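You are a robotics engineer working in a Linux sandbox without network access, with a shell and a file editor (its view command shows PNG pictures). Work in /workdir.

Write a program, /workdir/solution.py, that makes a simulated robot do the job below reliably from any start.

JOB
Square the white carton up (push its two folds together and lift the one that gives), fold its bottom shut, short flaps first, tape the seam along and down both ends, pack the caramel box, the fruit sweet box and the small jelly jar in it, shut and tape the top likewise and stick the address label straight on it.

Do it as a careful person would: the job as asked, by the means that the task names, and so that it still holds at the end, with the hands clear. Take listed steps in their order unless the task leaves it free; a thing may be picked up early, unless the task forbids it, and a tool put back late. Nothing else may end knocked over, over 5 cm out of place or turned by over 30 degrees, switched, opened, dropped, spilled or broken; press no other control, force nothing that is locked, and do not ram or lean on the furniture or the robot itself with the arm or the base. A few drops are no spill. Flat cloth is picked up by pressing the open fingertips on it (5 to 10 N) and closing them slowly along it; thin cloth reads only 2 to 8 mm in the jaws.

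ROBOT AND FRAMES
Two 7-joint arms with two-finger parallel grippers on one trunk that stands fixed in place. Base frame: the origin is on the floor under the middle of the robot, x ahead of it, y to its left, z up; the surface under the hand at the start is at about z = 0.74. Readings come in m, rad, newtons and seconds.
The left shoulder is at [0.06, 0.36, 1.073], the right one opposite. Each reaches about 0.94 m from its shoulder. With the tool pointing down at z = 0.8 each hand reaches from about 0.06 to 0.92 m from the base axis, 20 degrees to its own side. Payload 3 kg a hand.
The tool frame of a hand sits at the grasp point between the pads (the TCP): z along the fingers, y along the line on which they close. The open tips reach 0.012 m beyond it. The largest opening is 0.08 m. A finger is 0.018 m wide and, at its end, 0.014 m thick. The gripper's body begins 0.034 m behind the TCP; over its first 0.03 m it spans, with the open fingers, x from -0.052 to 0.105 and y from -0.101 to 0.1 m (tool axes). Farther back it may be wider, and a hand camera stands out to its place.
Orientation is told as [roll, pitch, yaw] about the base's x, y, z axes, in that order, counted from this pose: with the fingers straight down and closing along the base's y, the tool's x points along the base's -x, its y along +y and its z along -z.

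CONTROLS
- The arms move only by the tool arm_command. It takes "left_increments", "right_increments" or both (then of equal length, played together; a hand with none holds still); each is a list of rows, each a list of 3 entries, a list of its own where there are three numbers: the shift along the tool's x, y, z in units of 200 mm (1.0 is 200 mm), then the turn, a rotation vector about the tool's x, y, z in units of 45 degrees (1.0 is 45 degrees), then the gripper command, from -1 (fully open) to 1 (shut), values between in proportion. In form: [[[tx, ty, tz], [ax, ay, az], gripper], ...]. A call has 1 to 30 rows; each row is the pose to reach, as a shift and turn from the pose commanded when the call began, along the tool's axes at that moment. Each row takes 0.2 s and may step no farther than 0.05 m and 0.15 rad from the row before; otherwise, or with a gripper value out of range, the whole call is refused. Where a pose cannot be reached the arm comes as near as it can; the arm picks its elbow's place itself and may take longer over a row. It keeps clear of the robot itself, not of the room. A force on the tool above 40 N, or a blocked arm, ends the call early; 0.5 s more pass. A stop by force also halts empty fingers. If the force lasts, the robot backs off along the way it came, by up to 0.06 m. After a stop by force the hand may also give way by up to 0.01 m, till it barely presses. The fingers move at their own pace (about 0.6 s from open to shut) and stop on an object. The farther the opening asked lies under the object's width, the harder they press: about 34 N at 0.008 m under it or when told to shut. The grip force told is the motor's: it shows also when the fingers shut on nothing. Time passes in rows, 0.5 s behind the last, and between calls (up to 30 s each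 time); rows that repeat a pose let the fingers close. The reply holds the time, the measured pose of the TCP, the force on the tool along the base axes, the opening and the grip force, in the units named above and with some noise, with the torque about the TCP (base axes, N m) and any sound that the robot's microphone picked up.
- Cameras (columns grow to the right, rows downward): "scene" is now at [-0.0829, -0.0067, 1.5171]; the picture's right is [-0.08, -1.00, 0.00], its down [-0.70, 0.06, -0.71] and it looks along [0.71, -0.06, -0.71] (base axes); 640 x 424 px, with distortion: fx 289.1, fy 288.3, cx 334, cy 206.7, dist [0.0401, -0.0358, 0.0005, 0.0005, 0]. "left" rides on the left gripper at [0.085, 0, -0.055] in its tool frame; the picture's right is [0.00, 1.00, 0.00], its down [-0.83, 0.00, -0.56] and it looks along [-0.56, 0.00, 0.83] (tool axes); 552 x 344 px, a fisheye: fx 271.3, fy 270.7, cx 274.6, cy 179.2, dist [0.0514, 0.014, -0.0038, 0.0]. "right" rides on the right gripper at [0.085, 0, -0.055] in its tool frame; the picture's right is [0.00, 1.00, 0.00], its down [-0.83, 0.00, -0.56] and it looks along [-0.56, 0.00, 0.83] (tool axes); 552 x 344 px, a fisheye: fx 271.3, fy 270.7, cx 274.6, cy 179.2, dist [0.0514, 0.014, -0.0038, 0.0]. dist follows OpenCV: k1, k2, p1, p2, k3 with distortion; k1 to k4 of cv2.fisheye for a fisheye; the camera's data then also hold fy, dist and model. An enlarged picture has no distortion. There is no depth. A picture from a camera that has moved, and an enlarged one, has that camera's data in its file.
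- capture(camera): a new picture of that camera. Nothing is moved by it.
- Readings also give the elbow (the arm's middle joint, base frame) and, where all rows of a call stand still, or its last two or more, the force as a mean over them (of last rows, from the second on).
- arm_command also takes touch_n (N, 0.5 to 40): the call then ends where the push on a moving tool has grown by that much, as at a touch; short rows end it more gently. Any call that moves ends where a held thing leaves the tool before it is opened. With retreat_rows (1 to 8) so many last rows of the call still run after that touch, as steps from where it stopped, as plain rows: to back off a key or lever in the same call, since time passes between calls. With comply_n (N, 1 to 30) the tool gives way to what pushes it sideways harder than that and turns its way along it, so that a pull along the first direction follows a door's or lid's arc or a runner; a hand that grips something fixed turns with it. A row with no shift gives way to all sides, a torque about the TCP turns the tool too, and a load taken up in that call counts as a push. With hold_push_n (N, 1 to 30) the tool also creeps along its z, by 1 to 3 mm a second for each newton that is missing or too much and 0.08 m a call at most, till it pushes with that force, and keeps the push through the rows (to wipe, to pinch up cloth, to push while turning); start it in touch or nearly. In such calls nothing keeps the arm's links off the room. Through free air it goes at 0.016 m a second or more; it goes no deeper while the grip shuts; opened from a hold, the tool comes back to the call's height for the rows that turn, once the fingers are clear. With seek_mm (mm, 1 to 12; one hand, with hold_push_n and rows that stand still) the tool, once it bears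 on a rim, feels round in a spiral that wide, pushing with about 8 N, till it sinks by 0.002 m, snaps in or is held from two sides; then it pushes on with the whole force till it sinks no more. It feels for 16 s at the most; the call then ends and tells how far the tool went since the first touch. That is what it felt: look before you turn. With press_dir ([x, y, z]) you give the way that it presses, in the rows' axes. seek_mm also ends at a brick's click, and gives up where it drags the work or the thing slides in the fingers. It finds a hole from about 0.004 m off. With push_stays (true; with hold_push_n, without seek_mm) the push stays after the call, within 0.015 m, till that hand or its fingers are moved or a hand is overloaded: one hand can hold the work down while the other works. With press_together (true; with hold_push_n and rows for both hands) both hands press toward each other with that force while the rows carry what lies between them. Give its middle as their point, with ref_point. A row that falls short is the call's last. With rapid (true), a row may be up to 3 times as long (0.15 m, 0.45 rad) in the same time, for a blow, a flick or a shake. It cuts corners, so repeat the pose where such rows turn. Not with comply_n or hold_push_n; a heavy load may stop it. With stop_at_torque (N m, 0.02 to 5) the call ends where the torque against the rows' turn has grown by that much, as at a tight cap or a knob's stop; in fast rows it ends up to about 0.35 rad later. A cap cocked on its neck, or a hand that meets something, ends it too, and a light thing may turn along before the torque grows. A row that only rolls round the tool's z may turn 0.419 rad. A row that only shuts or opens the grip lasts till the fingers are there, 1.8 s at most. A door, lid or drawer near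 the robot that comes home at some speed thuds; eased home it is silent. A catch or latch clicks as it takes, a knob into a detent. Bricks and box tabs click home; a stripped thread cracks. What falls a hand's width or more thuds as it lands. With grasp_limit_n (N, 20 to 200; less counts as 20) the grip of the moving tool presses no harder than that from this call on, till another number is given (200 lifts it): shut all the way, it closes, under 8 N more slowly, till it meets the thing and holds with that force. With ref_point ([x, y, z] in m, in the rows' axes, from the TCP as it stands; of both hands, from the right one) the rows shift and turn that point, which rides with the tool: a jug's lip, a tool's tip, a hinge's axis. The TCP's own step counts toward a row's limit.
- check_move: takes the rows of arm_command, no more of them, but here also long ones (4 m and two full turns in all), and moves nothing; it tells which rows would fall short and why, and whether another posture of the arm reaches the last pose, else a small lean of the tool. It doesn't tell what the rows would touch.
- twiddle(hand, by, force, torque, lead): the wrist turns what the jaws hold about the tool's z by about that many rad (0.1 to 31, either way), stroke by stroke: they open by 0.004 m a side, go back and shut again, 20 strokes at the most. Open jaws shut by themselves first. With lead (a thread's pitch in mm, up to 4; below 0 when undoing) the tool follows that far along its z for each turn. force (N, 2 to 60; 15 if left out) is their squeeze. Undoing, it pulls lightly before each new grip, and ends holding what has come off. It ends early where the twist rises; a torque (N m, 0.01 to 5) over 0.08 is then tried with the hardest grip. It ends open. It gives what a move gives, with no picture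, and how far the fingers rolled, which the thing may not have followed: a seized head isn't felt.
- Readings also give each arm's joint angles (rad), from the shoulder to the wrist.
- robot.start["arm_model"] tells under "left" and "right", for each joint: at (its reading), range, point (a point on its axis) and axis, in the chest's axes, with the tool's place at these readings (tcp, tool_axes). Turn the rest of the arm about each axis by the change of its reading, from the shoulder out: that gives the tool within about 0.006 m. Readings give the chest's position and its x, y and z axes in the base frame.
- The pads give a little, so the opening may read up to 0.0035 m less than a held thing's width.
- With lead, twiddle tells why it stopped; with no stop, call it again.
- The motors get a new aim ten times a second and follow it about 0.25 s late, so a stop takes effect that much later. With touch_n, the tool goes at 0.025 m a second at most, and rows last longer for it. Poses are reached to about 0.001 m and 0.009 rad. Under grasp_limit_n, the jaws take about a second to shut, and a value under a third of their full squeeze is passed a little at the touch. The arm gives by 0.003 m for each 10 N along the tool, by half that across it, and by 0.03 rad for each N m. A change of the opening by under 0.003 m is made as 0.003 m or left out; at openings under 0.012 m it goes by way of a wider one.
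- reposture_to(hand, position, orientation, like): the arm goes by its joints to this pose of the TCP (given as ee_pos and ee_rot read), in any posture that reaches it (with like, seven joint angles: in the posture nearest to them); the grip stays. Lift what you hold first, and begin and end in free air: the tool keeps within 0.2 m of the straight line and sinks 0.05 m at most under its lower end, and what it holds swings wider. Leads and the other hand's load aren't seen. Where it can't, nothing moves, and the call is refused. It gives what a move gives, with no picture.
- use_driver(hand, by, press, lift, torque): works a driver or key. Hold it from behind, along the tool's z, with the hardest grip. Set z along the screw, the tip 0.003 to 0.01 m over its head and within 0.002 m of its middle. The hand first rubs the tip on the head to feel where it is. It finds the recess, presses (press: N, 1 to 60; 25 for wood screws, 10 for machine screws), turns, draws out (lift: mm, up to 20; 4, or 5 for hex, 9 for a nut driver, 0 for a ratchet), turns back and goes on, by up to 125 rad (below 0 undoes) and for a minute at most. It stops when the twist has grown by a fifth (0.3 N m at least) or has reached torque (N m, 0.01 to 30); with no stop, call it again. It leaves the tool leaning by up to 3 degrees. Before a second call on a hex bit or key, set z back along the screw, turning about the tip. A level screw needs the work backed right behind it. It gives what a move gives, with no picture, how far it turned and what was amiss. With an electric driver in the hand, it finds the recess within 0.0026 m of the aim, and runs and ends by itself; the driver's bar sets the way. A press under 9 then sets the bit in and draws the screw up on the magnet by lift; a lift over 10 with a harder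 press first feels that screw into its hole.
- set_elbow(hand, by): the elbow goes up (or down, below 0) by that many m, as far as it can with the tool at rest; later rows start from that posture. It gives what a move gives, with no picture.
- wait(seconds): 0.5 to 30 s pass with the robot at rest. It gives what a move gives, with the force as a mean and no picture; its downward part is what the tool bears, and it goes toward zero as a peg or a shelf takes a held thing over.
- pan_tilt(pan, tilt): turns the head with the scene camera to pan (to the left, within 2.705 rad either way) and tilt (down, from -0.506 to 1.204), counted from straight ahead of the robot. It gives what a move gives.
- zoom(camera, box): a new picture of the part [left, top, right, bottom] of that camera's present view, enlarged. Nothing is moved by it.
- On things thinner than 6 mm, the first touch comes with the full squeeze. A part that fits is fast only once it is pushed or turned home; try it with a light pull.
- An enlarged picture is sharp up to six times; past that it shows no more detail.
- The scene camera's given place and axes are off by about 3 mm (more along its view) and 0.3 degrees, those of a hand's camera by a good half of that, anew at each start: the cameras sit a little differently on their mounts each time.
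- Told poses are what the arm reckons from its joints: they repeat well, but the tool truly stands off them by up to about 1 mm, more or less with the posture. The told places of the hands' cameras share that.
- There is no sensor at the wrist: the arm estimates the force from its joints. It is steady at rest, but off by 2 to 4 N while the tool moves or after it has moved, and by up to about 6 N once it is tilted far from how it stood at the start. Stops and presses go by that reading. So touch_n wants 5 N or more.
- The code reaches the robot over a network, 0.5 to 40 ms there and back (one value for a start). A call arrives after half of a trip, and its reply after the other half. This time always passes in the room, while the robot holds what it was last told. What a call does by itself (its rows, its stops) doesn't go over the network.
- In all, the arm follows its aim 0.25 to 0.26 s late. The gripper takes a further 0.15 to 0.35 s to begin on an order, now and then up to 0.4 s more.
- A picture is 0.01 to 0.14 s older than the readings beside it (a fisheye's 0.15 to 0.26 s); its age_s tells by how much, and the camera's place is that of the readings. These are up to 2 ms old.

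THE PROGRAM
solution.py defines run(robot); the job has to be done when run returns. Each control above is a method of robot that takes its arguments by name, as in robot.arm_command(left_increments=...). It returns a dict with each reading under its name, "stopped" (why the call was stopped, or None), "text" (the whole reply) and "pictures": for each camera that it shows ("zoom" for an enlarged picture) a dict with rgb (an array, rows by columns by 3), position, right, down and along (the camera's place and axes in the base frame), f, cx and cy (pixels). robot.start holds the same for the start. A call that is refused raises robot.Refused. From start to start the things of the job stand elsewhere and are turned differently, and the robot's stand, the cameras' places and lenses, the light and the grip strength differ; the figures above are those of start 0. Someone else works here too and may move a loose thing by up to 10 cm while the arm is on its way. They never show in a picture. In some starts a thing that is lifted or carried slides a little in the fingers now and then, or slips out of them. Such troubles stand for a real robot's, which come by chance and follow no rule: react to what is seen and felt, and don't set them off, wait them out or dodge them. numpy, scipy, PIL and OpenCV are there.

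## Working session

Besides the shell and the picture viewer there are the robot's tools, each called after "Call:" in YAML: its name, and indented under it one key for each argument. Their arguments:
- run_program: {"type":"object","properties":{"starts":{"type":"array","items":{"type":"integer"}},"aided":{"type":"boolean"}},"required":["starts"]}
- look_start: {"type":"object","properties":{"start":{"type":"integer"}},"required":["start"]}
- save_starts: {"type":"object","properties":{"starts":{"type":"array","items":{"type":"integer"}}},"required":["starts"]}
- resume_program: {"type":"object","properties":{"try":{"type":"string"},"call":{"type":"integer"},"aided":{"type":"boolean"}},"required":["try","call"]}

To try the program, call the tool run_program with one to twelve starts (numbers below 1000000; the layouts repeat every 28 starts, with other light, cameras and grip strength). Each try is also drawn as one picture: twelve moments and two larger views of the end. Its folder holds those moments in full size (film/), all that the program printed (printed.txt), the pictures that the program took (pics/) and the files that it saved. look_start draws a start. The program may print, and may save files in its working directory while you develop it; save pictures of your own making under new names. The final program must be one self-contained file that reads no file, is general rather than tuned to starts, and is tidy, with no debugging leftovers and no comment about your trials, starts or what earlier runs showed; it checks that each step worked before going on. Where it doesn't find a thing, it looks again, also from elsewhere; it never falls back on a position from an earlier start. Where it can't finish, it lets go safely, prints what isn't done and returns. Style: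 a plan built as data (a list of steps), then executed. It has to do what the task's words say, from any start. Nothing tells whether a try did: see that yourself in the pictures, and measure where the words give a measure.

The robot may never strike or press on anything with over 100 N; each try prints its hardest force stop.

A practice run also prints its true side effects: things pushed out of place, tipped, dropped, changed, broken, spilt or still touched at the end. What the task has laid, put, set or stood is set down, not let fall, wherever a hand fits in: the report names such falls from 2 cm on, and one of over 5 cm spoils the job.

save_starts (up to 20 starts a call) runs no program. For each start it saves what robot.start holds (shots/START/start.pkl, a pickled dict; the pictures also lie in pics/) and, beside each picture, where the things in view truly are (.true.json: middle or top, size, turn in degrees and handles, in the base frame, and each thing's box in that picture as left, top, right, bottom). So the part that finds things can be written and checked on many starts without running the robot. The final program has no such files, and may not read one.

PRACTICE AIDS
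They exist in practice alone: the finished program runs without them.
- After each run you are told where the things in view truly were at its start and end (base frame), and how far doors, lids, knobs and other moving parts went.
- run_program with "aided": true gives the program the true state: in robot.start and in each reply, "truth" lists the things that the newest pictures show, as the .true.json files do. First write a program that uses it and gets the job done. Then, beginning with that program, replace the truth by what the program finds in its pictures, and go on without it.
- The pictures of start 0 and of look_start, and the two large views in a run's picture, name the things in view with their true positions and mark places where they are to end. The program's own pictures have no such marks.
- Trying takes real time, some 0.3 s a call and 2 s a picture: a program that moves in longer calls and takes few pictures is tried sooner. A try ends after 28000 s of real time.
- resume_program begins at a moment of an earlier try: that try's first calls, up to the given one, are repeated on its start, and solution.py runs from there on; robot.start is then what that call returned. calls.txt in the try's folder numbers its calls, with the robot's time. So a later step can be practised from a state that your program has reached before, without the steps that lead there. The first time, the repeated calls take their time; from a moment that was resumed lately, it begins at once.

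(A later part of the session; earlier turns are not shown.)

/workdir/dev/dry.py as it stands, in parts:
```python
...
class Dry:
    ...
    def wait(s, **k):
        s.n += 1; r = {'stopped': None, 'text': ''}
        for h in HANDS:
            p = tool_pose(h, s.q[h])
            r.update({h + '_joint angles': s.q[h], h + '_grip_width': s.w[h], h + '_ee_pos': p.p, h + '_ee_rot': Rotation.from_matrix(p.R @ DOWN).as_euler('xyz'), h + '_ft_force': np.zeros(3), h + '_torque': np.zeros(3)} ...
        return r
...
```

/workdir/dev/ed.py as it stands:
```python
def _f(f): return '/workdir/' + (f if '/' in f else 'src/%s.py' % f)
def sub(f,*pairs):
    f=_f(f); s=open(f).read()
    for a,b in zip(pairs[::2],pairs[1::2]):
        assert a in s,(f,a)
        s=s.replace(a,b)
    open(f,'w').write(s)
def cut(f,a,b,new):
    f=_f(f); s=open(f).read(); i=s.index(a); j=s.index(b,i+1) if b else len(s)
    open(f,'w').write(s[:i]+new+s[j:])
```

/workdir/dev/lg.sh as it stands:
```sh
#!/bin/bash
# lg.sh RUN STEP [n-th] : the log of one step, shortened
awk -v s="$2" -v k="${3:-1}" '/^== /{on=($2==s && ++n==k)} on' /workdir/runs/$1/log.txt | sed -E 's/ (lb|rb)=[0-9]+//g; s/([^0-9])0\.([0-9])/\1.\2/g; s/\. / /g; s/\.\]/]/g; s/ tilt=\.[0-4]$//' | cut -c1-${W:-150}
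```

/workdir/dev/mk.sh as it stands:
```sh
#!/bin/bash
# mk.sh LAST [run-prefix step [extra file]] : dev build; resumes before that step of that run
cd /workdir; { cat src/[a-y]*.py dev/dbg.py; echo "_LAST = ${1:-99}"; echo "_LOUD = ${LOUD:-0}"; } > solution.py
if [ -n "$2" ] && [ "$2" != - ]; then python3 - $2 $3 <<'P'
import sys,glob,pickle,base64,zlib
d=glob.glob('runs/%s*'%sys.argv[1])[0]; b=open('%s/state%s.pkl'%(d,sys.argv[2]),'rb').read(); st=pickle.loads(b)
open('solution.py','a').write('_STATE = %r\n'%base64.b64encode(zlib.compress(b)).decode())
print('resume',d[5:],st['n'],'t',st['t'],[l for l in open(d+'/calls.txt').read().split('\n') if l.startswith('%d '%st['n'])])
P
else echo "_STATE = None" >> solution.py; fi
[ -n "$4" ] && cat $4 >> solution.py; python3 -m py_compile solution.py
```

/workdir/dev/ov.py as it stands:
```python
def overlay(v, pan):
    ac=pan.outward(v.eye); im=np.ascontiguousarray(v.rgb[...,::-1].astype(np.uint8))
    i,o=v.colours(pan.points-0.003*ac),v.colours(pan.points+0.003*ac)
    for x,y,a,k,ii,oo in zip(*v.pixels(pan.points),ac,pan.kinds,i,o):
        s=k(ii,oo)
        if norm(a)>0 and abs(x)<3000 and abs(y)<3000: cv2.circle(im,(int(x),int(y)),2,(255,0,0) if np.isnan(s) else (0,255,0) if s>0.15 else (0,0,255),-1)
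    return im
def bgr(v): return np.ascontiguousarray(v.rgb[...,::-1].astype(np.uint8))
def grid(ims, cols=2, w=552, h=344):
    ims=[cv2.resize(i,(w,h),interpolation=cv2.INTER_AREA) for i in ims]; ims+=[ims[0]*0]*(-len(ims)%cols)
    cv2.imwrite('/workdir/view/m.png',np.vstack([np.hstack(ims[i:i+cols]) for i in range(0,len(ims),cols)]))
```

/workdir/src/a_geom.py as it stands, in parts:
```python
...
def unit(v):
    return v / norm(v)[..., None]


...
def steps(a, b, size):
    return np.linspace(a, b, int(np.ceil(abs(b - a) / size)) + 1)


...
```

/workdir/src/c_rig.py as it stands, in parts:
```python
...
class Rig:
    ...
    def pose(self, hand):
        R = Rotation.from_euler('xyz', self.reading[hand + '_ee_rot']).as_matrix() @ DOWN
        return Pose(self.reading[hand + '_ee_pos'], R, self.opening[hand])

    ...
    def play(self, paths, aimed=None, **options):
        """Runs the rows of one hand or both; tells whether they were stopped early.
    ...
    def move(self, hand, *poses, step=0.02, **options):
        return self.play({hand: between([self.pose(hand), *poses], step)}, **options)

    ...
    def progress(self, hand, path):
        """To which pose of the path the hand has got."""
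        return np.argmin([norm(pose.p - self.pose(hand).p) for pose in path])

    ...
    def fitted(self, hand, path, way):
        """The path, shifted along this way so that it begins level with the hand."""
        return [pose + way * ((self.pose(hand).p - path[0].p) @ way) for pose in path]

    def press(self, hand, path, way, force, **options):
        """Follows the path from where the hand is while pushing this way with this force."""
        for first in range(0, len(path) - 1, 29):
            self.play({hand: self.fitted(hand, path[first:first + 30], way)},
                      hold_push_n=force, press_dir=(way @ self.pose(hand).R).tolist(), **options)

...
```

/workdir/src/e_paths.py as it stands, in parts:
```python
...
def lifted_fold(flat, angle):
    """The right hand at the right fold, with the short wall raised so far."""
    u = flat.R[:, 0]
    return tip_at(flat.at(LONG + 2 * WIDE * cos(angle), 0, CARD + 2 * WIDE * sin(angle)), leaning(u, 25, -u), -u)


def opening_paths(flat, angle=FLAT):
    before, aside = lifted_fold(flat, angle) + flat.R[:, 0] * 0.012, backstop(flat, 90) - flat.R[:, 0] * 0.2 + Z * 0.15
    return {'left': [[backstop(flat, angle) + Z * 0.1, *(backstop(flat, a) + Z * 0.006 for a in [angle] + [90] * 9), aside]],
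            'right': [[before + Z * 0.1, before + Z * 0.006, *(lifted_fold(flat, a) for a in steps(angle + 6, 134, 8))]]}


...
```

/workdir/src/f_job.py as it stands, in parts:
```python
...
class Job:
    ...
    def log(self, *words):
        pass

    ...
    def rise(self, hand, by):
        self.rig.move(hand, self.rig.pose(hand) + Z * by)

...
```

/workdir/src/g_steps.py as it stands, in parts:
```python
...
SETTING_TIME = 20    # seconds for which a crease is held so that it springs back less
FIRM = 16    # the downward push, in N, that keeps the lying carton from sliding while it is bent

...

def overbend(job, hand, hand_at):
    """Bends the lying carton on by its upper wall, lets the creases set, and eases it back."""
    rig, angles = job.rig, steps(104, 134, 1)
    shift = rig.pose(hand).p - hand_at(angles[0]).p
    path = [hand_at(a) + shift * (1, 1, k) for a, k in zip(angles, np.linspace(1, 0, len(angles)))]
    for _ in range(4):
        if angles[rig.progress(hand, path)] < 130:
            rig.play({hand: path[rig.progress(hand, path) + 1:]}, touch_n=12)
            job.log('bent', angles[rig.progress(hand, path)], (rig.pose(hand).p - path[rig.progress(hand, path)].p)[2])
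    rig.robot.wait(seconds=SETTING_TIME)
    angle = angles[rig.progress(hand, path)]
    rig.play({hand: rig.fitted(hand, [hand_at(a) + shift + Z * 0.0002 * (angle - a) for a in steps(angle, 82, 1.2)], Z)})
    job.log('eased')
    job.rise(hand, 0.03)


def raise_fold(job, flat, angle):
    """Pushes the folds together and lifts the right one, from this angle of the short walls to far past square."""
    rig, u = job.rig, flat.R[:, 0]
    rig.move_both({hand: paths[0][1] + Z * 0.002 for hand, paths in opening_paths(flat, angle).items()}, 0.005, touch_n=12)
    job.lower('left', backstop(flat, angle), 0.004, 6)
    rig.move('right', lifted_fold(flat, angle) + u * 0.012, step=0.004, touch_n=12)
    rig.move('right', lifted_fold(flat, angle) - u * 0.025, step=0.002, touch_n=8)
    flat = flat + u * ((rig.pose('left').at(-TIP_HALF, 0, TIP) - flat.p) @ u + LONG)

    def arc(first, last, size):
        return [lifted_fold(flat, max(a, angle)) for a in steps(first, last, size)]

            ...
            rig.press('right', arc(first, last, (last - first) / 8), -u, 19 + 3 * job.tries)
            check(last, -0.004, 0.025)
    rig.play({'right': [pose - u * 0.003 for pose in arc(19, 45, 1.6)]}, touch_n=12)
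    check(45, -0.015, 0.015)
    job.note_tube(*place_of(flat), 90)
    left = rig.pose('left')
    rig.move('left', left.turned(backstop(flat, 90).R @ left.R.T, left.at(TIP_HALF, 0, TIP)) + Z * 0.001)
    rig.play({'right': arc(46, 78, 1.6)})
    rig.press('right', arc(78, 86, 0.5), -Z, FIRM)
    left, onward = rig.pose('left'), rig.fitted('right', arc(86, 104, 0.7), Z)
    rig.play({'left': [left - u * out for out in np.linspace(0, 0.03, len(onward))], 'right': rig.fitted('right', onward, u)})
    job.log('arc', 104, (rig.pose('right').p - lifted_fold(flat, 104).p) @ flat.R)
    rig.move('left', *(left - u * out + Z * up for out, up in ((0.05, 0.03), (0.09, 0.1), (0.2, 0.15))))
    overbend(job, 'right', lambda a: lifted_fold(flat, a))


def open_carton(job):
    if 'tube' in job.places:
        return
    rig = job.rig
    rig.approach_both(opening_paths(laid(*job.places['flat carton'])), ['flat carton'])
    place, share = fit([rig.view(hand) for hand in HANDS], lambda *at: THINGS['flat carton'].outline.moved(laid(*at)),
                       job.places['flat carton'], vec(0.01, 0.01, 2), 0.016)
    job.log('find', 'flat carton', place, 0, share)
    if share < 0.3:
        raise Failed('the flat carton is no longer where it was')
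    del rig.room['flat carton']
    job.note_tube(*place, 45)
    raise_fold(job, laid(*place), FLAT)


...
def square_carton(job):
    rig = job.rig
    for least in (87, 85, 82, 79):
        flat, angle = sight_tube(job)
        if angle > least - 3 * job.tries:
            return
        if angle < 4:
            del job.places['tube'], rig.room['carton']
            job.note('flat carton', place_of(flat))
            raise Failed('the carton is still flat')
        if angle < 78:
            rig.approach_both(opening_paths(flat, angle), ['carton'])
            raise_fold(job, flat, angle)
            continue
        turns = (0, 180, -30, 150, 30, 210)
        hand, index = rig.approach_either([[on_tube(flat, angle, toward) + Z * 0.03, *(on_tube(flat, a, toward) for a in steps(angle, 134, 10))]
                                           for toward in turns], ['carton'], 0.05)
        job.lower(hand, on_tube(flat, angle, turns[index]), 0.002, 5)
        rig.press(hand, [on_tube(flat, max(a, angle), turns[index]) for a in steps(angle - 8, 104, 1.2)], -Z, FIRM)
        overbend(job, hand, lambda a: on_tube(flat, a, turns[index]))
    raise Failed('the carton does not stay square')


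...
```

Call:
run_program:
  starts: [2,4,10,15,19,23]
  aided: true

```text
start 2: the program ran to its end; ended at 355 s after 172 calls; force stops 0; side effects: none; picture: runs/064_start2/film.png
truly, at the start (base frame, m): caramel box middle [0.496, 0.497, 0.757], turned 99.0 degrees; white carton inside top [0.61, 0.231, 0.828], turned -85.0 degrees; fruit sweet box middle [0.597, 0.531, 0.755], turned -155.0 degrees; small jelly jar middle [0.59, 0.412, 0.769], turned -170.0 degrees; address label middle [0.622, -0.275, 0.815], turned -85.0 degrees; white carton back bottom flap middle [0.576, 0.057, 0.752], turned to 0.0 degrees (shut 90.0, open 0.0); white carton right bottom flap middle [0.583, 0.023, 0.745], turned to -0.0 degrees (shut 90.0, open 0.0); white carton back wall middle [0.672, 0.066, 0.752], turned to 178.0 degrees (shut 90.0, open 0.0); red tape gun middle [0.724, -0.135, 0.769], turned 5.0 degrees; white carton back top flap middle [0.768, 0.074, 0.752], turned to 0.0 degrees (shut 90.0, open 0.0); white carton left bottom flap middle [0.562, 0.262, 0.749], turned to 0.0 degrees (shut 90.0, open 0.0); label feeder middle [0.648, -0.273, 0.777], turned -85.0 degrees; white carton front bottom flap middle [0.561, 0.227, 0.742], turned to 0.0 degrees (shut 90.0, open 0.0); white carton left wall middle [0.654, 0.27, 0.749], turned to 2.0 degrees (shut 90.0, open 0.0)
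truly, at the end (base frame, m): white carton middle [0.59, 0.438, 0.742], turned -84.0 degrees; caramel box middle [0.474, 0.779, 0.757], turned -176.0 degrees; white carton inside top [0.543, 0.433, 0.828], turned -84.0 degrees; fruit sweet box middle [0.53, 0.684, 0.755], turned -175.0 degrees; small jelly jar middle [0.763, 0.803, 0.769], turned -165.0 degrees; address label middle [0.622, -0.275, 0.815], turned -85.0 degrees; white carton left bottom flap middle [0.491, 0.494, 0.809], turned to 0.0 degrees (shut 90.0, open 0.0); white carton back bottom flap middle [0.505, 0.317, 0.873], turned to 0.0 degrees (shut 90.0, open 0.0); white carton left wall middle [0.583, 0.503, 0.809], turned to 48.7 degrees (shut 90.0, open 0.0)
truly, parts that move: white carton back bottom flap turns from 90 (shut) to 0 (open) degrees: 0 at the start, 0 to 0 on the way, 0 at the end; white carton right bottom flap turns from 90 (shut) to 0 (open) degrees: -0 at the start, -0 to -0 on the way, -0 at the end; white carton back wall turns from 90 (shut) to 0 (open) degrees: 178 at the start, 68.4 to 178 on the way, 131.3 at the end; white carton back top flap turns from 90 (shut) to 0 (open) degrees: 0 at the start, 0 to 0 on the way, 0 at the end; white carton left bottom flap turns from 90 (shut) to 0 (open) degrees: 0 at the start, 0 to 0 on the way, 0 at the end; white carton front bottom flap turns from 90 (shut) to 0 (open) degrees: 0 at the start, 0 to 0 on the way, 0 at the end; white carton left wall turns from 90 (shut) to 0 (open) degrees: 2 at the start, 2 to 111.6 on the way, 48.7 at the end; white carton left top flap turns from 90 (shut) to 0 (open) degrees: 0 at the start, 0 to 0 on the way, 0 at the end
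FAILED 6 #161 the arms find no way there together ['approach_both']
FAILED 6 #168 the arms find no way there together ['approach_both']
FAILED 6 #171 the arms find no way there together ['approach_both']
GAVE UP
END #172 real 482

start 4: the program ran to its end; ended at 297 s after 134 calls; force stops 0; side effects: none; picture: runs/064_start4/film.png
truly, at the start (base frame, m): white carton middle [0.697, 0.192, 0.742], turned -82.0 degrees; caramel box middle [0.926, 0.448, 0.757], turned 114.0 degrees; white carton inside top [0.65, 0.185, 0.828], turned -82.0 degrees; fruit sweet box middle [0.786, 0.596, 0.755], turned 148.0 degrees; small jelly jar middle [0.636, 0.433, 0.769], turned 143.0 degrees; address label middle [0.729, -0.337, 0.815], turned -85.0 degrees; white carton back bottom flap middle [0.624, 0.01, 0.752], turned to 0.0 degrees (shut 90.0, open 0.0); white carton back wall middle [0.72, 0.023, 0.752], turned to 178.0 degrees (shut 90.0, open 0.0); white carton front bottom flap middle [0.601, 0.179, 0.742], turned to 0.0 degrees (shut 90.0, open 0.0); white carton left bottom flap middle [0.601, 0.214, 0.749], turned to 0.0 degrees (shut 90.0, open 0.0); white carton back top flap middle [0.815, 0.036, 0.752], turned to 0.0 degrees (shut 90.0, open 0.0); white carton left wall middle [0.692, 0.226, 0.749], turned to 2.0 degrees (shut 90.0, open 0.0); white carton front top flap middle [0.792, 0.205, 0.742], turned to 0.0 degrees (shut 90.0, open 0.0); label feeder middle [0.755, -0.335, 0.777], turned -85.0 degrees; white carton left top flap middle [0.784, 0.239, 0.749], turned to 0.0 degrees (shut 90.0, open 0.0)
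truly, at the end (base frame, m): white carton middle [0.687, 0.367, 0.742], turned -83.0 degrees; caramel box middle [0.627, 0.732, 0.757], turned 134.0 degrees; white carton inside top [0.64, 0.361, 0.828], turned -83.0 degrees; fruit sweet box middle [0.786, 0.596, 0.755], turned 148.0 degrees; small jelly jar middle [0.793, 0.765, 0.769], turned 146.0 degrees; address label middle [0.729, -0.337, 0.815], turned -85.0 degrees
truly, parts that move: white carton back bottom flap turns from 90 (shut) to 0 (open) degrees: 0 at the start, 0 to 0 on the way, 0 at the end; white carton back wall turns from 90 (shut) to 0 (open) degrees: 178 at the start, 68.7 to 178 on the way, 130 at the end; white carton front bottom flap turns from 90 (shut) to 0 (open) degrees: 0 at the start, 0 to 0 on the way, 0 at the end; white carton left bottom flap turns from 90 (shut) to 0 (open) degrees: 0 at the start, 0 to 0 on the way, 0 at the end; white carton back top flap turns from 90 (shut) to 0 (open) degrees: 0 at the start, 0 to 0 on the way, 0 at the end; white carton left wall turns from 90 (shut) to 0 (open) degrees: 2 at the start, 2 to 111.3 on the way, 50.1 at the end; white carton front top flap turns from 90 (shut) to 0 (open) degrees: 0 at the start, 0 to 0 on the way, 0 at the end; white carton left top flap turns from 90 (shut) to 0 (open) degrees: 0 at the start, 0 to 0 on the way, 0 at the end
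FAILED 6 #119 the arms find no way there together ['approach_both']
FAILED 6 #127 the arms find no way there together ['approach_both']
FAILED 6 #132 the arms find no way there together ['approach_both']
GAVE UP
END #134 real 419

start 10: the program ran to its end; ended at 274 s after 116 calls; force stops 0; side effects: none; picture: runs/064_start10/film.png
truly, at the start (base frame, m): white carton middle [0.632, 0.102, 0.742], turned -79.0 degrees; caramel box middle [0.644, 0.309, 0.757], turned -171.0 degrees; white carton inside top [0.586, 0.093, 0.828], turned -79.0 degrees; fruit sweet box middle [0.771, 0.413, 0.755], turned 37.0 degrees; small jelly jar middle [0.76, 0.278, 0.769], turned 71.0 degrees; address label middle [0.651, -0.435, 0.815], turned -120.0 degrees; white carton back bottom flap middle [0.57, -0.083, 0.752], turned to 0.0 degrees (shut 90.0, open 0.0); white carton back wall middle [0.665, -0.065, 0.752], turned to 178.0 degrees (shut 90.0, open 0.0); white carton back top flap middle [0.759, -0.046, 0.752], turned to 0.0 degrees (shut 90.0, open 0.0); red tape gun middle [0.746, -0.284, 0.769], turned -5.0 degrees; white carton front bottom flap middle [0.537, 0.084, 0.742], turned to 0.0 degrees (shut 90.0, open 0.0); white carton left bottom flap middle [0.535, 0.119, 0.749], turned to 0.0 degrees (shut 90.0, open 0.0); white carton left wall middle [0.625, 0.136, 0.749], turned to 2.0 degrees (shut 90.0, open 0.0); white carton front top flap middle [0.727, 0.12, 0.742], turned to 0.0 degrees (shut 90.0, open 0.0); label feeder middle [0.674, -0.448, 0.777], turned -120.0 degrees; white carton left top flap middle [0.716, 0.154, 0.749], turned to 0.0 degrees (shut 90.0, open 0.0)
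truly, at the end (base frame, m): white carton middle [0.578, 0.344, 0.742], turned -80.0 degrees; caramel box middle [0.591, 0.645, 0.757], turned 176.0 degrees; white carton inside top [0.532, 0.336, 0.828], turned -80.0 degrees; fruit sweet box middle [0.771, 0.413, 0.755], turned 37.0 degrees; small jelly jar middle [0.857, 0.632, 0.769], turned 98.0 degrees; address label middle [0.651, -0.435, 0.815], turned -120.0 degrees; white carton left bottom flap middle [0.476, 0.392, 0.809], turned to 0.0 degrees (shut 90.0, open 0.0); white carton left wall middle [0.567, 0.408, 0.809], turned to 48.4 degrees (shut 90.0, open 0.0)
truly, parts that move: white carton back bottom flap turns from 90 (shut) to 0 (open) degrees: 0 at the start, 0 to 0 on the way, 0 at the end; white carton back wall turns from 90 (shut) to 0 (open) degrees: 178 at the start, 68.2 to 178 on the way, 131.6 at the end; white carton back top flap turns from 90 (shut) to 0 (open) degrees: 0 at the start, 0 to 0 on the way, 0 at the end; white carton front bottom flap turns from 90 (shut) to 0 (open) degrees: 0 at the start, 0 to 0 on the way, 0 at the end; white carton left bottom flap turns from 90 (shut) to 0 (open) degrees: 0 at the start, 0 to 0 on the way, 0 at the end; white carton left wall turns from 90 (shut) to 0 (open) degrees: 2 at the start, 2 to 111.8 on the way, 48.4 at the end; white carton front top flap turns from 90 (shut) to 0 (open) degrees: 0 at the start, 0 to 0 on the way, 0 at the end; white carton left top flap turns from 90 (shut) to 0 (open) degrees: 0 at the start, 0 to 0 on the way, 0 at the end
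FAILED 6 #92 the arms find no way there together ['approach_both']
FAILED 6 #102 the arms find no way there together ['approach_both']
FAILED 6 #112 the arms find no way there together ['approach_both']
GAVE UP
END #116 real 380

start 15: the program ran to its end; ended at 377 s after 152 calls; force stops 0; side effects: none; picture: runs/064_start15/film.png
truly, at the start (base frame, m): white carton middle [0.72, -0.116, 0.742], turned -99.0 degrees; caramel box middle [0.902, 0.175, 0.757], turned 127.0 degrees; white carton inside top [0.674, -0.109, 0.828], turned -99.0 degrees; fruit sweet box middle [0.751, 0.065, 0.755], turned -163.0 degrees; small jelly jar middle [0.765, 0.22, 0.769], turned -47.0 degrees; address label middle [0.565, -0.603, 0.815], turned -99.0 degrees; white carton back bottom flap middle [0.599, -0.269, 0.752], turned to 0.0 degrees (shut 90.0, open 0.0); white carton back wall middle [0.695, -0.284, 0.752], turned to 178.0 degrees (shut 90.0, open 0.0); white carton front bottom flap middle [0.625, -0.101, 0.742], turned to 0.0 degrees (shut 90.0, open 0.0); white carton left bottom flap middle [0.634, -0.067, 0.749], turned to 0.0 degrees (shut 90.0, open 0.0); white carton left wall middle [0.726, -0.081, 0.749], turned to 2.0 degrees (shut 90.0, open 0.0); white carton back top flap middle [0.79, -0.298, 0.752], turned to 0.0 degrees (shut 90.0, open 0.0); red tape gun middle [0.697, -0.491, 0.769], turned -9.0 degrees; white carton front top flap middle [0.816, -0.13, 0.742], turned to 0.0 degrees (shut 90.0, open 0.0); label feeder middle [0.591, -0.607, 0.777], turned -99.0 degrees
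truly, at the end (base frame, m): white carton middle [0.751, 0.219, 0.742], turned -96.0 degrees; caramel box middle [0.684, 0.453, 0.757], turned 171.0 degrees; fruit sweet box middle [0.666, 0.38, 0.755], turned 176.0 degrees; small jelly jar middle [0.897, 0.421, 0.769], turned -55.0 degrees; address label middle [0.565, -0.603, 0.815], turned -99.0 degrees
truly, parts that move: white carton back bottom flap turns from 90 (shut) to 0 (open) degrees: 0 at the start, 0 to 0 on the way, 0 at the end; white carton back wall turns from 90 (shut) to 0 (open) degrees: 178 at the start, 57.2 to 178 on the way, 108 at the end; white carton front bottom flap turns from 90 (shut) to 0 (open) degrees: 0 at the start, 0 to 0 on the way, 0 at the end; white carton left bottom flap turns from 90 (shut) to 0 (open) degrees: 0 at the start, 0 to 1.4 on the way, 1.4 at the end; white carton left wall turns from 90 (shut) to 0 (open) degrees: 2 at the start, 2 to 122.8 on the way, 72 at the end; white carton back top flap turns from 90 (shut) to 0 (open) degrees: 0 at the start, 0 to 0 on the way, 0 at the end; white carton front top flap turns from 90 (shut) to 0 (open) degrees: 0 at the start, 0 to 0.1 on the way, 0.1 at the end; white carton left top flap turns from 90 (shut) to 0 (open) degrees: 0 at the start, 0 to 0 on the way, 0 at the end
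FAILED 6 #137 the arms find no way there together ['approach_both']
FAILED 6 #145 the arms find no way there together ['approach_both']
FAILED 6 #150 the arms find no way there together ['approach_both']
GAVE UP
END #152 real 515

start 19: the program ran to its end; ended at 344 s after 163 calls; force stops 0; side effects: none; picture: runs/064_start19/film.png
truly, at the start (base frame, m): white carton middle [0.699, 0.107, 0.742], turned -84.0 degrees; caramel box middle [0.591, 0.308, 0.757], turned -56.0 degrees; white carton inside top [0.652, 0.102, 0.828], turned -84.0 degrees; fruit sweet box middle [0.707, 0.446, 0.755], turned 113.0 degrees; small jelly jar middle [0.84, 0.342, 0.769], turned -7.0 degrees; address label middle [0.674, -0.404, 0.815], turned -84.0 degrees; white carton back bottom flap middle [0.622, -0.072, 0.752], turned to 0.0 degrees (shut 90.0, open 0.0); white carton back wall middle [0.718, -0.062, 0.752], turned to 178.0 degrees (shut 90.0, open 0.0); white carton front bottom flap middle [0.603, 0.096, 0.742], turned to 0.0 degrees (shut 90.0, open 0.0); white carton left bottom flap middle [0.604, 0.132, 0.749], turned to 0.0 degrees (shut 90.0, open 0.0); white carton left wall middle [0.695, 0.142, 0.749], turned to 2.0 degrees (shut 90.0, open 0.0); white carton back top flap middle [0.813, -0.052, 0.752], turned to 0.0 degrees (shut 90.0, open 0.0); white carton left top flap middle [0.787, 0.152, 0.749], turned to 0.0 degrees (shut 90.0, open 0.0); red tape gun middle [0.773, -0.262, 0.769], turned 6.0 degrees; label feeder middle [0.7, -0.401, 0.777], turned -84.0 degrees; white carton front top flap middle [0.795, 0.117, 0.742], turned to 0.0 degrees (shut 90.0, open 0.0)
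truly, at the end (base frame, m): white carton middle [0.677, 0.365, 0.742], turned -84.0 degrees; caramel box middle [0.513, 0.646, 0.757], turned 6.0 degrees; white carton inside top [0.63, 0.36, 0.828], turned -84.0 degrees; fruit sweet box middle [0.57, 0.553, 0.755], turned -174.0 degrees; small jelly jar middle [0.825, 0.679, 0.769], turned -1.0 degrees; address label middle [0.674, -0.404, 0.815], turned -84.0 degrees
truly, parts that move: white carton back bottom flap turns from 90 (shut) to 0 (open) degrees: 0 at the start, 0 to 0 on the way, 0 at the end; white carton back wall turns from 90 (shut) to 0 (open) degrees: 178 at the start, 68.2 to 178 on the way, 130.4 at the end; white carton front bottom flap turns from 90 (shut) to 0 (open) degrees: 0 at the start, 0 to 0 on the way, 0 at the end; white carton left bottom flap turns from 90 (shut) to 0 (open) degrees: 0 at the start, 0 to 0 on the way, 0 at the end; white carton left wall turns from 90 (shut) to 0 (open) degrees: 2 at the start, 2 to 111.8 on the way, 49.6 at the end; white carton back top flap turns from 90 (shut) to 0 (open) degrees: 0 at the start, 0 to 0 on the way, 0 at the end; white carton left top flap turns from 90 (shut) to 0 (open) degrees: 0 at the start, 0 to 0 on the way, 0 at the end; white carton front top flap turns from 90 (shut) to 0 (open) degrees: 0 at the start, 0 to 0 on the way, 0 at the end
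FAILED 6 #148 the arms find no way there together ['approach_both']
FAILED 6 #156 the arms find no way there together ['approach_both']
FAILED 6 #161 the arms find no way there together ['approach_both']
GAVE UP
END #163 real 483

start 23: the program ran to its end; ended at 286 s after 133 calls; force stops 0; side effects: none; picture: runs/064_start23/film.png
truly, at the start (base frame, m): white carton middle [0.632, 0.153, 0.742], turned -80.0 degrees; caramel box middle [0.644, 0.353, 0.757], turned -37.0 degrees; white carton inside top [0.586, 0.144, 0.828], turned -80.0 degrees; fruit sweet box middle [0.562, 0.469, 0.755], turned 99.0 degrees; small jelly jar middle [0.737, 0.413, 0.769], turned -138.0 degrees; address label middle [0.741, -0.358, 0.815], turned -100.0 degrees; white carton back bottom flap middle [0.569, -0.032, 0.752], turned to 0.0 degrees (shut 90.0, open 0.0); white carton back wall middle [0.663, -0.014, 0.752], turned to 178.0 degrees (shut 90.0, open 0.0); white carton front bottom flap middle [0.538, 0.135, 0.742], turned to 0.0 degrees (shut 90.0, open 0.0); white carton left bottom flap middle [0.535, 0.171, 0.749], turned to 0.0 degrees (shut 90.0, open 0.0); white carton left wall middle [0.626, 0.187, 0.749], turned to 2.0 degrees (shut 90.0, open 0.0); white carton back top flap middle [0.758, 0.003, 0.752], turned to 0.0 degrees (shut 90.0, open 0.0); white carton front top flap middle [0.727, 0.17, 0.742], turned to 0.0 degrees (shut 90.0, open 0.0); white carton left top flap middle [0.717, 0.204, 0.749], turned to 0.0 degrees (shut 90.0, open 0.0); red tape gun middle [0.807, -0.164, 0.769], turned 3.0 degrees
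truly, at the end (base frame, m): white carton middle [0.57, 0.4, 0.742], turned -81.0 degrees; caramel box middle [0.452, 0.686, 0.757], turned 10.0 degrees; white carton inside top [0.523, 0.392, 0.828], turned -81.0 degrees; fruit sweet box middle [0.516, 0.598, 0.755], turned -169.0 degrees; small jelly jar middle [0.761, 0.743, 0.769], turned -138.0 degrees; address label middle [0.741, -0.358, 0.815], turned -100.0 degrees; white carton left bottom flap middle [0.468, 0.451, 0.811], turned to 0.0 degrees (shut 90.0, open 0.0); white carton back bottom flap middle [0.492, 0.278, 0.877], turned to 0.0 degrees (shut 90.0, open 0.0); white carton left wall middle [0.559, 0.467, 0.811], turned to 50.8 degrees (shut 90.0, open 0.0)
truly, parts that move: white carton back bottom flap turns from 90 (shut) to 0 (open) degrees: 0 at the start, 0 to 0 on the way, 0 at the end; white carton back wall turns from 90 (shut) to 0 (open) degrees: 178 at the start, 69.1 to 178 on the way, 129.2 at the end; white carton front bottom flap turns from 90 (shut) to 0 (open) degrees: 0 at the start, 0 to 0 on the way, 0 at the end; white carton left bottom flap turns from 90 (shut) to 0 (open) degrees: 0 at the start, 0 to 0 on the way, 0 at the end; white carton left wall turns from 90 (shut) to 0 (open) degrees: 2 at the start, 2 to 110.9 on the way, 50.8 at the end; white carton back top flap turns from 90 (shut) to 0 (open) degrees: 0 at the start, 0 to 0 on the way, 0 at the end; white carton front top flap turns from 90 (shut) to 0 (open) degrees: 0 at the start, 0 to 0 on the way, 0 at the end; white carton left top flap turns from 90 (shut) to 0 (open) degrees: 0 at the start, 0 to 0 on the way, 0 at the end
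FAILED 2 #46 the left arm was stopped on its way ['shift_goods', 'put', 'approach']
FAILED 6 #124 the arms find no way there together ['approach_both']
FAILED 6 #129 the arms find no way there together ['approach_both']
FAILED 6 #132 the arms find no way there together ['approach_both']
GAVE UP
END #133 real 403
```

```bash
cd /workdir && for r in 064_start23 064_start15 064_start10 062_start2 062_start15 062_start19; do echo "--- $r"; W=170 dev/lg.sh $r 5 | tail -n +7; done; cat dev/st.py | head -50
```

```text
--- 064_start23
#106 arc 45 [-.0066 -.0006 .0022] F [-4 12 -0] [ 1 -12 8] th=46.1 c=[.606 .201 .805] yaw=-80.2
#110 arc 104 [-.0038 -.0026 -.0019] F [-2 0 -0] [ 1 -0 10] th=110.9 c=[.591 .271 .827] yaw=-81.2 tilt=1.6
#112 bent 134.0 -.0007 F [-0 -1 0] [-1 -3 2] th=88.2 c=[.573 .379 .829] yaw=-80.4
#115 eased F [-1 -1 0] [-1 1 1] th=50.8 c=[.579 .347 .809] yaw=-80.5
--- 064_start15
#91 arc 45 [-.0073 -.0007 .0007] F [ 2 9 -1] [-4 -9 5] th=45.5 c=[ .705 -.06 .805] yaw=-99.4
#95 arc 104 [-.0043 -.0012 .0006] F [ 3 2 -4] [ 1 0 18] th=109.0 c=[.716 .014 .831] yaw=-99.6 tilt=2.6
#97 bent 134.0 -.0001 F [-0 0 -2] [-1 -2 2] th=72.2 c=[.736 .13 .825] yaw=-99.8
#100 eased F [-2 -0 -3] [-0 2 -1] th=45.9 c=[.73 .097 .805] yaw=-99.7
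--- 064_start10
#75 arc 45 [-.0072 -.0005 .0016] F [-1 15 -3] [ 1 -7 7] th=45.8 c=[.617 .14 .805] yaw=-79.3
#79 arc 104 [-.0056 -.0019 -.0019] F [-2 1 1] [ 0 4 12] th=111.8 c=[.602 .211 .829] yaw=-79.8 tilt=2.6
#81 bent 134.0 .0001 F [-1 -0 -2] [-1 1 0] th=79.2 c=[.582 .324 .827] yaw=-79.9
#84 eased F [-1 -2 -2] [-0 3 0] th=48.4 c=[.588 .289 .808] yaw=-79.9
--- 062_start2
#154 arc 45 [-.007 -.0002 .0021] F [-2 11 -2] [ 2 -11 4] th=45.9 c=[.646 .223 .805] yaw=-83.5
#157 arc 84 [.0026 .0016 .0009] F [-1 12 -1] [ 1 -9 10] th=84.7 c=[.641 .267 .831] yaw=-83.6 tilt=1.6
#160 bent 133 -.0024 F [ 1 1 -0] [ 1 -0 0] th=129.0 c=[.631 .354 .81 ] yaw=-83.8
--- 062_start15
#91 arc 45 [-.0079 -.0004 .0014] F [ 1 9 -3] [-2 -8 5] th=45.7 c=[ .705 -.058 .805] yaw=-99.2
#94 arc 84 [.0021 .0017 .0008] F [ 3 11 -3] [-2 -9 10] th=84.4 c=[ .713 -.015 .832] yaw=-99.2 tilt=1.8
#97 bent 134 -.0435 F [-0 -1 -4] [-1 -1 0] th=23.0 c=[.713 .005 .777] yaw=-99.9
--- 062_start19
#136 arc 45 [-.0074 -.0004 .0023] F [-2 12 -0] [ 2 -10 6] th=46.1 c=[.701 .16 .805] yaw=-83.1
#139 arc 84 [.0026 .0017 .0015] F [-1 12 -1] [-0 -8 9] th=85.6 c=[.696 .203 .832] yaw=-83.3 tilt=1.6
#142 bent 134 -.0397 F [-1 1 0] [-1 -0 1] th=24.5 c=[.692 .209 .779] yaw=-83.3
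exec(open('/workdir/dev/fake.py').read())
exec(open('/workdir/dev/dbg.py').read())
Job.log = lambda *a: None
def state(run, step):
    st = _thaw(pickle.load(open(glob.glob('/workdir/runs/%s*/state%d.pkl' % (run, step))[0], 'rb')))
    job = Job(Fake()); job.__dict__.update(st['job']); job.rig.__dict__.update(st['rig']); return job
def pics(run):
    out = pickle.load(open(glob.glob('/workdir/runs/%s*/pics.pkl' % run)[0], 'rb'))
    for p in out:
        d = dict(p['pic']); d['rgb'] = cv2.imdecode(d['rgb'], 1)[..., ::-1]; p['view'] = View(d, *robot_balls(*p['q'], p['op']))
    return out
L = pickle.load(open('/workdir/dev/layouts.pkl', 'rb'))
def mkjob(s):
    job = Job(Fake())
    for n, p in L[s].items(): job.note({'gun': 'tape gun'}.get(n, n), p)
    job.gun_home = job.places['tape gun']; return job
exec(open('/workdir/dev/ov.py').read())
```

```bash
cd /workdir && python3 - <<'E'
exec(open('dev/ed.py').read())
cut('g_steps', 'def overbend(', 'def raise_fold(', '''def overbend(job, hand, hand_at):
    """Bends the lying carton on from square, lets the creases set, and eases it back.

    The hand runs ahead of the wall's arc, so that it drags the carton a little and cannot slide off its edge.
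    """
    rig, angles = job.rig, steps(90, 134, 1.2)
    shift = rig.pose(hand).p - hand_at(90).p + 0.025 * unit(hand_at(91).p - hand_at(89).p)
    path = [hand_at(a) + shift for a in angles]
    job.log('alone')
    rig.move(hand, path[0], step=0.004)
    job.log('ahead')
    for _ in range(4):
        if angles[rig.progress(hand, path)] < 130:
            rig.play({hand: path[rig.progress(hand, path) + 1:]}, touch_n=12)
            job.log('bent', angles[rig.progress(hand, path)], (rig.pose(hand).p - path[rig.progress(hand, path)].p)[2])
    rig.robot.wait(seconds=SETTING_TIME)
    angle = angles[rig.progress(hand, path)]
    rig.play({hand: rig.fitted(hand, [hand_at(a) + shift + Z * 0.0002 * (angle - a) for a in steps(angle, 82, 1.2)], Z)})
    job.log('eased')
    job.rise(hand, 0.03)


''')
cut('g_steps', "    rig.press('right', arc(78, 86, 0.5), -Z, FIRM)", "def open_carton", '''    rig.press('right', arc(78, 90, 0.6), -Z, FIRM)
    job.log('arc', 90, (rig.pose('right').p - lifted_fold(flat, 90).p) @ flat.R)
    left = rig.pose('left')
    rig.move('left', *(left - u * out + Z * up for out, up in ((0.006, 0), (0.013, 0), (0.03, 0.002), (0.07, 0.1), (0.2, 0.15))))
    overbend(job, 'right', lambda a: lifted_fold(flat, a))


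''')
sub('g_steps', "steps(angle - 8, 104, 1.2)", "steps(angle - 12, 90, 1)", "FIRM = 16", "FIRM = 14")
sub('e_paths', "*(lifted_fold(flat, a) for a in steps(angle + 6, 134, 8))]]}", "*(lifted_fold(flat, a) for a in steps(angle + 6, 134, 8)),\n                       lifted_fold(flat, 134) - flat.R[:, 0] * 0.03]]}")
E
dev/mk.sh 6
```

```text
(no output)
```

Call:
run_program:
  starts: [10,15,23]
  aided: true

```text
start 10: the program ran to its end; ended at 213 s after 92 calls; force stops 0; side effects: none; picture: runs/065_start10/film.png
truly, at the start (base frame, m): white carton middle [0.632, 0.102, 0.742], turned -79.0 degrees; caramel box middle [0.644, 0.309, 0.757], turned -171.0 degrees; white carton inside top [0.586, 0.093, 0.828], turned -79.0 degrees; fruit sweet box middle [0.771, 0.413, 0.755], turned 37.0 degrees; small jelly jar middle [0.76, 0.278, 0.769], turned 71.0 degrees; address label middle [0.651, -0.435, 0.815], turned -120.0 degrees; white carton back bottom flap middle [0.57, -0.083, 0.752], turned to 0.0 degrees (shut 90.0, open 0.0); white carton back wall middle [0.665, -0.065, 0.752], turned to 178.0 degrees (shut 90.0, open 0.0); white carton back top flap middle [0.759, -0.046, 0.752], turned to 0.0 degrees (shut 90.0, open 0.0); red tape gun middle [0.746, -0.284, 0.769], turned -5.0 degrees; white carton front bottom flap middle [0.537, 0.084, 0.742], turned to 0.0 degrees (shut 90.0, open 0.0); white carton left bottom flap middle [0.535, 0.119, 0.749], turned to 0.0 degrees (shut 90.0, open 0.0); white carton left wall middle [0.625, 0.136, 0.749], turned to 2.0 degrees (shut 90.0, open 0.0); white carton front top flap middle [0.727, 0.12, 0.742], turned to 0.0 degrees (shut 90.0, open 0.0); label feeder middle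 [0.674, -0.448, 0.777], turned -120.0 degrees; white carton left top flap middle [0.716, 0.154, 0.749], turned to 0.0 degrees (shut 90.0, open 0.0)
truly, at the end (base frame, m): white carton middle [0.609, 0.22, 0.742], turned -81.0 degrees; caramel box middle [0.591, 0.646, 0.757], turned 176.0 degrees; fruit sweet box middle [0.771, 0.413, 0.755], turned 37.0 degrees; small jelly jar middle [0.857, 0.631, 0.769], turned 97.0 degrees; address label middle [0.651, -0.435, 0.815], turned -120.0 degrees; white carton back wall middle [0.606, 0.233, 0.915], turned to 85.7 degrees (shut 90.0, open 0.0); white carton back bottom flap middle [0.511, 0.217, 0.915], turned to 0.0 degrees (shut 90.0, open 0.0); white carton back top flap middle [0.702, 0.248, 0.915], turned to 0.0 degrees (shut 90.0, open 0.0); white carton right bottom flap middle [0.536, 0.091, 0.828], turned to -0.0 degrees (shut 90.0, open 0.0); white carton left wall middle [0.588, 0.346, 0.828], turned to 94.3 degrees (shut 90.0, open 0.0); white carton left bottom flap middle [0.497, 0.332, 0.828], turned to 0.0 degrees (shut 90.0, open 0.0); white carton right wall middle [0.627, 0.106, 0.829], turned to 94.3 degrees (shut 90.0, open 0.0); white carton left top flap middle [0.679, 0.361, 0.828], turned to 0.0 degrees (shut 90.0, open 0.0); white carton right top flap middle [0.718, 0.121, 0.828], turned to -0.0 degrees (shut 90.0, open 0.0); white carton front bottom flap middle [0.513, 0.204, 0.742], turned to 0.2 degrees (shut 90.0, open 0.0); white carton front top flap middle [0.704, 0.235, 0.742], turned to 0.0 degrees (shut 90.0, open 0.0)
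truly, parts that move: white carton back bottom flap turns from 90 (shut) to 0 (open) degrees: 0 at the start, 0 to 0 on the way, 0 at the end; white carton back wall turns from 90 (shut) to 0 (open) degrees: 178 at the start, 45 to 178 on the way, 85.7 at the end; white carton back top flap turns from 90 (shut) to 0 (open) degrees: 0 at the start, 0 to 0 on the way, 0 at the end; white carton front bottom flap turns from 90 (shut) to 0 (open) degrees: 0 at the start, 0 to 0.2 on the way, 0.2 at the end; white carton left bottom flap turns from 90 (shut) to 0 (open) degrees: 0 at the start, 0 to 0 on the way, 0 at the end; white carton left wall turns from 90 (shut) to 0 (open) degrees: 2 at the start, 2 to 135 on the way, 94.3 at the end; white carton front top flap turns from 90 (shut) to 0 (open) degrees: 0 at the start, 0 to 0 on the way, 0 at the end; white carton left top flap turns from 90 (shut) to 0 (open) degrees: 0 at the start, 0 to 0 on the way, 0 at the end
END #92 real 271

start 15: the program ran to its end; ended at 246 s after 113 calls; force stops 0; side effects: none; picture: runs/065_start15/film.png
truly, at the start (base frame, m): white carton middle [0.72, -0.116, 0.742], turned -99.0 degrees; caramel box middle [0.902, 0.175, 0.757], turned 127.0 degrees; white carton inside top [0.674, -0.109, 0.828], turned -99.0 degrees; fruit sweet box middle [0.751, 0.065, 0.755], turned -163.0 degrees; small jelly jar middle [0.765, 0.22, 0.769], turned -47.0 degrees; address label middle [0.565, -0.603, 0.815], turned -99.0 degrees; white carton back bottom flap middle [0.599, -0.269, 0.752], turned to 0.0 degrees (shut 90.0, open 0.0); white carton back wall middle [0.695, -0.284, 0.752], turned to 178.0 degrees (shut 90.0, open 0.0); white carton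 front bottom flap middle [0.625, -0.101, 0.742], turned to 0.0 degrees (shut 90.0, open 0.0); white carton left bottom flap middle [0.634, -0.067, 0.749], turned to 0.0 degrees (shut 90.0, open 0.0); white carton left wall middle [0.726, -0.081, 0.749], turned to 2.0 degrees (shut 90.0, open 0.0); white carton back top flap middle [0.79, -0.298, 0.752], turned to 0.0 degrees (shut 90.0, open 0.0); red tape gun middle [0.697, -0.491, 0.769], turned -9.0 degrees; white carton front top flap middle [0.816, -0.13, 0.742], turned to 0.0 degrees (shut 90.0, open 0.0); label feeder middle [0.591, -0.607, 0.777], turned -99.0 degrees
truly, at the end (base frame, m): white carton middle [0.717, 0.02, 0.742], turned -99.0 degrees; caramel box middle [0.679, 0.427, 0.757], turned -53.0 degrees; white carton inside top [0.671, 0.027, 0.828], turned -99.0 degrees; fruit sweet box middle [0.809, 0.334, 0.755], turned 171.0 degrees; small jelly jar middle [0.896, 0.421, 0.769], turned -55.0 degrees; address label middle [0.565, -0.603, 0.815], turned -99.0 degrees; white carton back bottom flap middle [0.624, 0.047, 0.915], turned to 0.0 degrees (shut 90.0, open 0.0); white carton back wall middle [0.719, 0.032, 0.915], turned to 85.7 degrees (shut 90.0, open 0.0); white carton back top flap middle [0.815, 0.018, 0.915], turned to 0.0 degrees (shut 90.0, open 0.0); white carton right bottom flap middle [0.609, -0.081, 0.828], turned to -0.0 degrees (shut 90.0, open 0.0); white carton left bottom flap middle [0.645, 0.16, 0.828], turned to 0.0 degrees (shut 90.0, open 0.0); white carton left wall middle [0.737, 0.147, 0.828], turned to 94.3 degrees (shut 90.0, open 0.0); white carton right wall middle [0.7, -0.094, 0.829], turned to 94.3 degrees (shut 90.0, open 0.0); white carton left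 top flap middle [0.828, 0.133, 0.828], turned to 0.0 degrees (shut 90.0, open 0.0); white carton right top flap middle [0.792, -0.108, 0.828], turned to -0.0 degrees (shut 90.0, open 0.0); white carton front bottom flap middle [0.622, 0.034, 0.742], turned to 0.4 degrees (shut 90.0, open 0.0)
truly, parts that move: white carton back bottom flap turns from 90 (shut) to 0 (open) degrees: 0 at the start, 0 to 0 on the way, 0 at the end; white carton back wall turns from 90 (shut) to 0 (open) degrees: 178 at the start, 45 to 178 on the way, 85.7 at the end; white carton front bottom flap turns from 90 (shut) to 0 (open) degrees: 0 at the start, 0 to 0.4 on the way, 0.4 at the end; white carton left bottom flap turns from 90 (shut) to 0 (open) degrees: 0 at the start, 0 to 0 on the way, 0 at the end; white carton left wall turns from 90 (shut) to 0 (open) degrees: 2 at the start, 2 to 135 on the way, 94.3 at the end; white carton back top flap turns from 90 (shut) to 0 (open) degrees: 0 at the start, 0 to 0 on the way, 0 at the end; white carton front top flap turns from 90 (shut) to 0 (open) degrees: 0 at the start, 0 to 0 on the way, 0 at the end; white carton left top flap turns from 90 (shut) to 0 (open) degrees: 0 at the start, 0 to 0 on the way, 0 at the end
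END #112 real 307

start 23: the program ran to its end; ended at 246 s after 115 calls; force stops 0; side effects: none; picture: runs/065_start23/film.png
truly, at the start (base frame, m): white carton middle [0.632, 0.153, 0.742], turned -80.0 degrees; caramel box middle [0.644, 0.353, 0.757], turned -37.0 degrees; white carton inside top [0.586, 0.144, 0.828], turned -80.0 degrees; fruit sweet box middle [0.562, 0.469, 0.755], turned 99.0 degrees; small jelly jar middle [0.737, 0.413, 0.769], turned -138.0 degrees; address label middle [0.741, -0.358, 0.815], turned -100.0 degrees; white carton back bottom flap middle [0.569, -0.032, 0.752], turned to 0.0 degrees (shut 90.0, open 0.0); white carton back wall middle [0.663, -0.014, 0.752], turned to 178.0 degrees (shut 90.0, open 0.0); white carton front bottom flap middle [0.538, 0.135, 0.742], turned to 0.0 degrees (shut 90.0, open 0.0); white carton left bottom flap middle [0.535, 0.171, 0.749], turned to 0.0 degrees (shut 90.0, open 0.0); white carton left wall middle [0.626, 0.187, 0.749], turned to 2.0 degrees (shut 90.0, open 0.0); white carton back top flap middle [0.758, 0.003, 0.752], turned to 0.0 degrees (shut 90.0, open 0.0); white carton front top flap middle [0.727, 0.17, 0.742], turned to 0.0 degrees (shut 90.0, open 0.0); white carton left top flap middle [0.717, 0.204, 0.749], turned to 0.0 degrees (shut 90.0, open 0.0); red tape gun middle [0.807, -0.164, 0.769], turned 3.0 degrees
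truly, at the end (base frame, m): white carton middle [0.591, 0.276, 0.742], turned -80.0 degrees; caramel box middle [0.451, 0.686, 0.757], turned 11.0 degrees; fruit sweet box middle [0.516, 0.597, 0.755], turned -170.0 degrees; small jelly jar middle [0.76, 0.743, 0.769], turned -131.0 degrees; address label middle [0.741, -0.358, 0.815], turned -100.0 degrees; white carton back wall middle [0.589, 0.289, 0.915], turned to 85.7 degrees (shut 90.0, open 0.0); white carton back bottom flap middle [0.494, 0.272, 0.915], turned to 0.0 degrees (shut 90.0, open 0.0); white carton back top flap middle [0.684, 0.306, 0.915], turned to 0.0 degrees (shut 90.0, open 0.0); white carton left wall middle [0.569, 0.403, 0.828], turned to 94.3 degrees (shut 90.0, open 0.0); white carton right bottom flap middle [0.521, 0.146, 0.828], turned to -0.0 degrees (shut 90.0, open 0.0); white carton left bottom flap middle [0.478, 0.386, 0.828], turned to 0.0 degrees (shut 90.0, open 0.0); white carton left top flap middle [0.66, 0.419, 0.828], turned to 0.0 degrees (shut 90.0, open 0.0); white carton right wall middle [0.612, 0.163, 0.829], turned to 94.3 degrees (shut 90.0, open 0.0); white carton right top flap middle [0.703, 0.179, 0.828], turned to -0.0 degrees (shut 90.0, open 0.0); white carton front bottom flap middle [0.497, 0.259, 0.742], turned to 0.0 degrees (shut 90.0, open 0.0); white carton front top flap middle [0.686, 0.294, 0.742], turned to 0.0 degrees (shut 90.0, open 0.0)
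truly, parts that move: white carton back bottom flap turns from 90 (shut) to 0 (open) degrees: 0 at the start, 0 to 0 on the way, 0 at the end; white carton back wall turns from 90 (shut) to 0 (open) degrees: 178 at the start, 45 to 178 on the way, 85.7 at the end; white carton front bottom flap turns from 90 (shut) to 0 (open) degrees: 0 at the start, 0 to 0 on the way, 0 at the end; white carton left bottom flap turns from 90 (shut) to 0 (open) degrees: 0 at the start, 0 to 0 on the way, 0 at the end; white carton left wall turns from 90 (shut) to 0 (open) degrees: 2 at the start, 2 to 135 on the way, 94.3 at the end; white carton back top flap turns from 90 (shut) to 0 (open) degrees: 0 at the start, 0 to 0 on the way, 0 at the end; white carton front top flap turns from 90 (shut) to 0 (open) degrees: 0 at the start, 0 to 0 on the way, 0 at the end; white carton left top flap turns from 90 (shut) to 0 (open) degrees: 0 at the start, 0 to 0 on the way, 0 at the end
END #115 real 307
```

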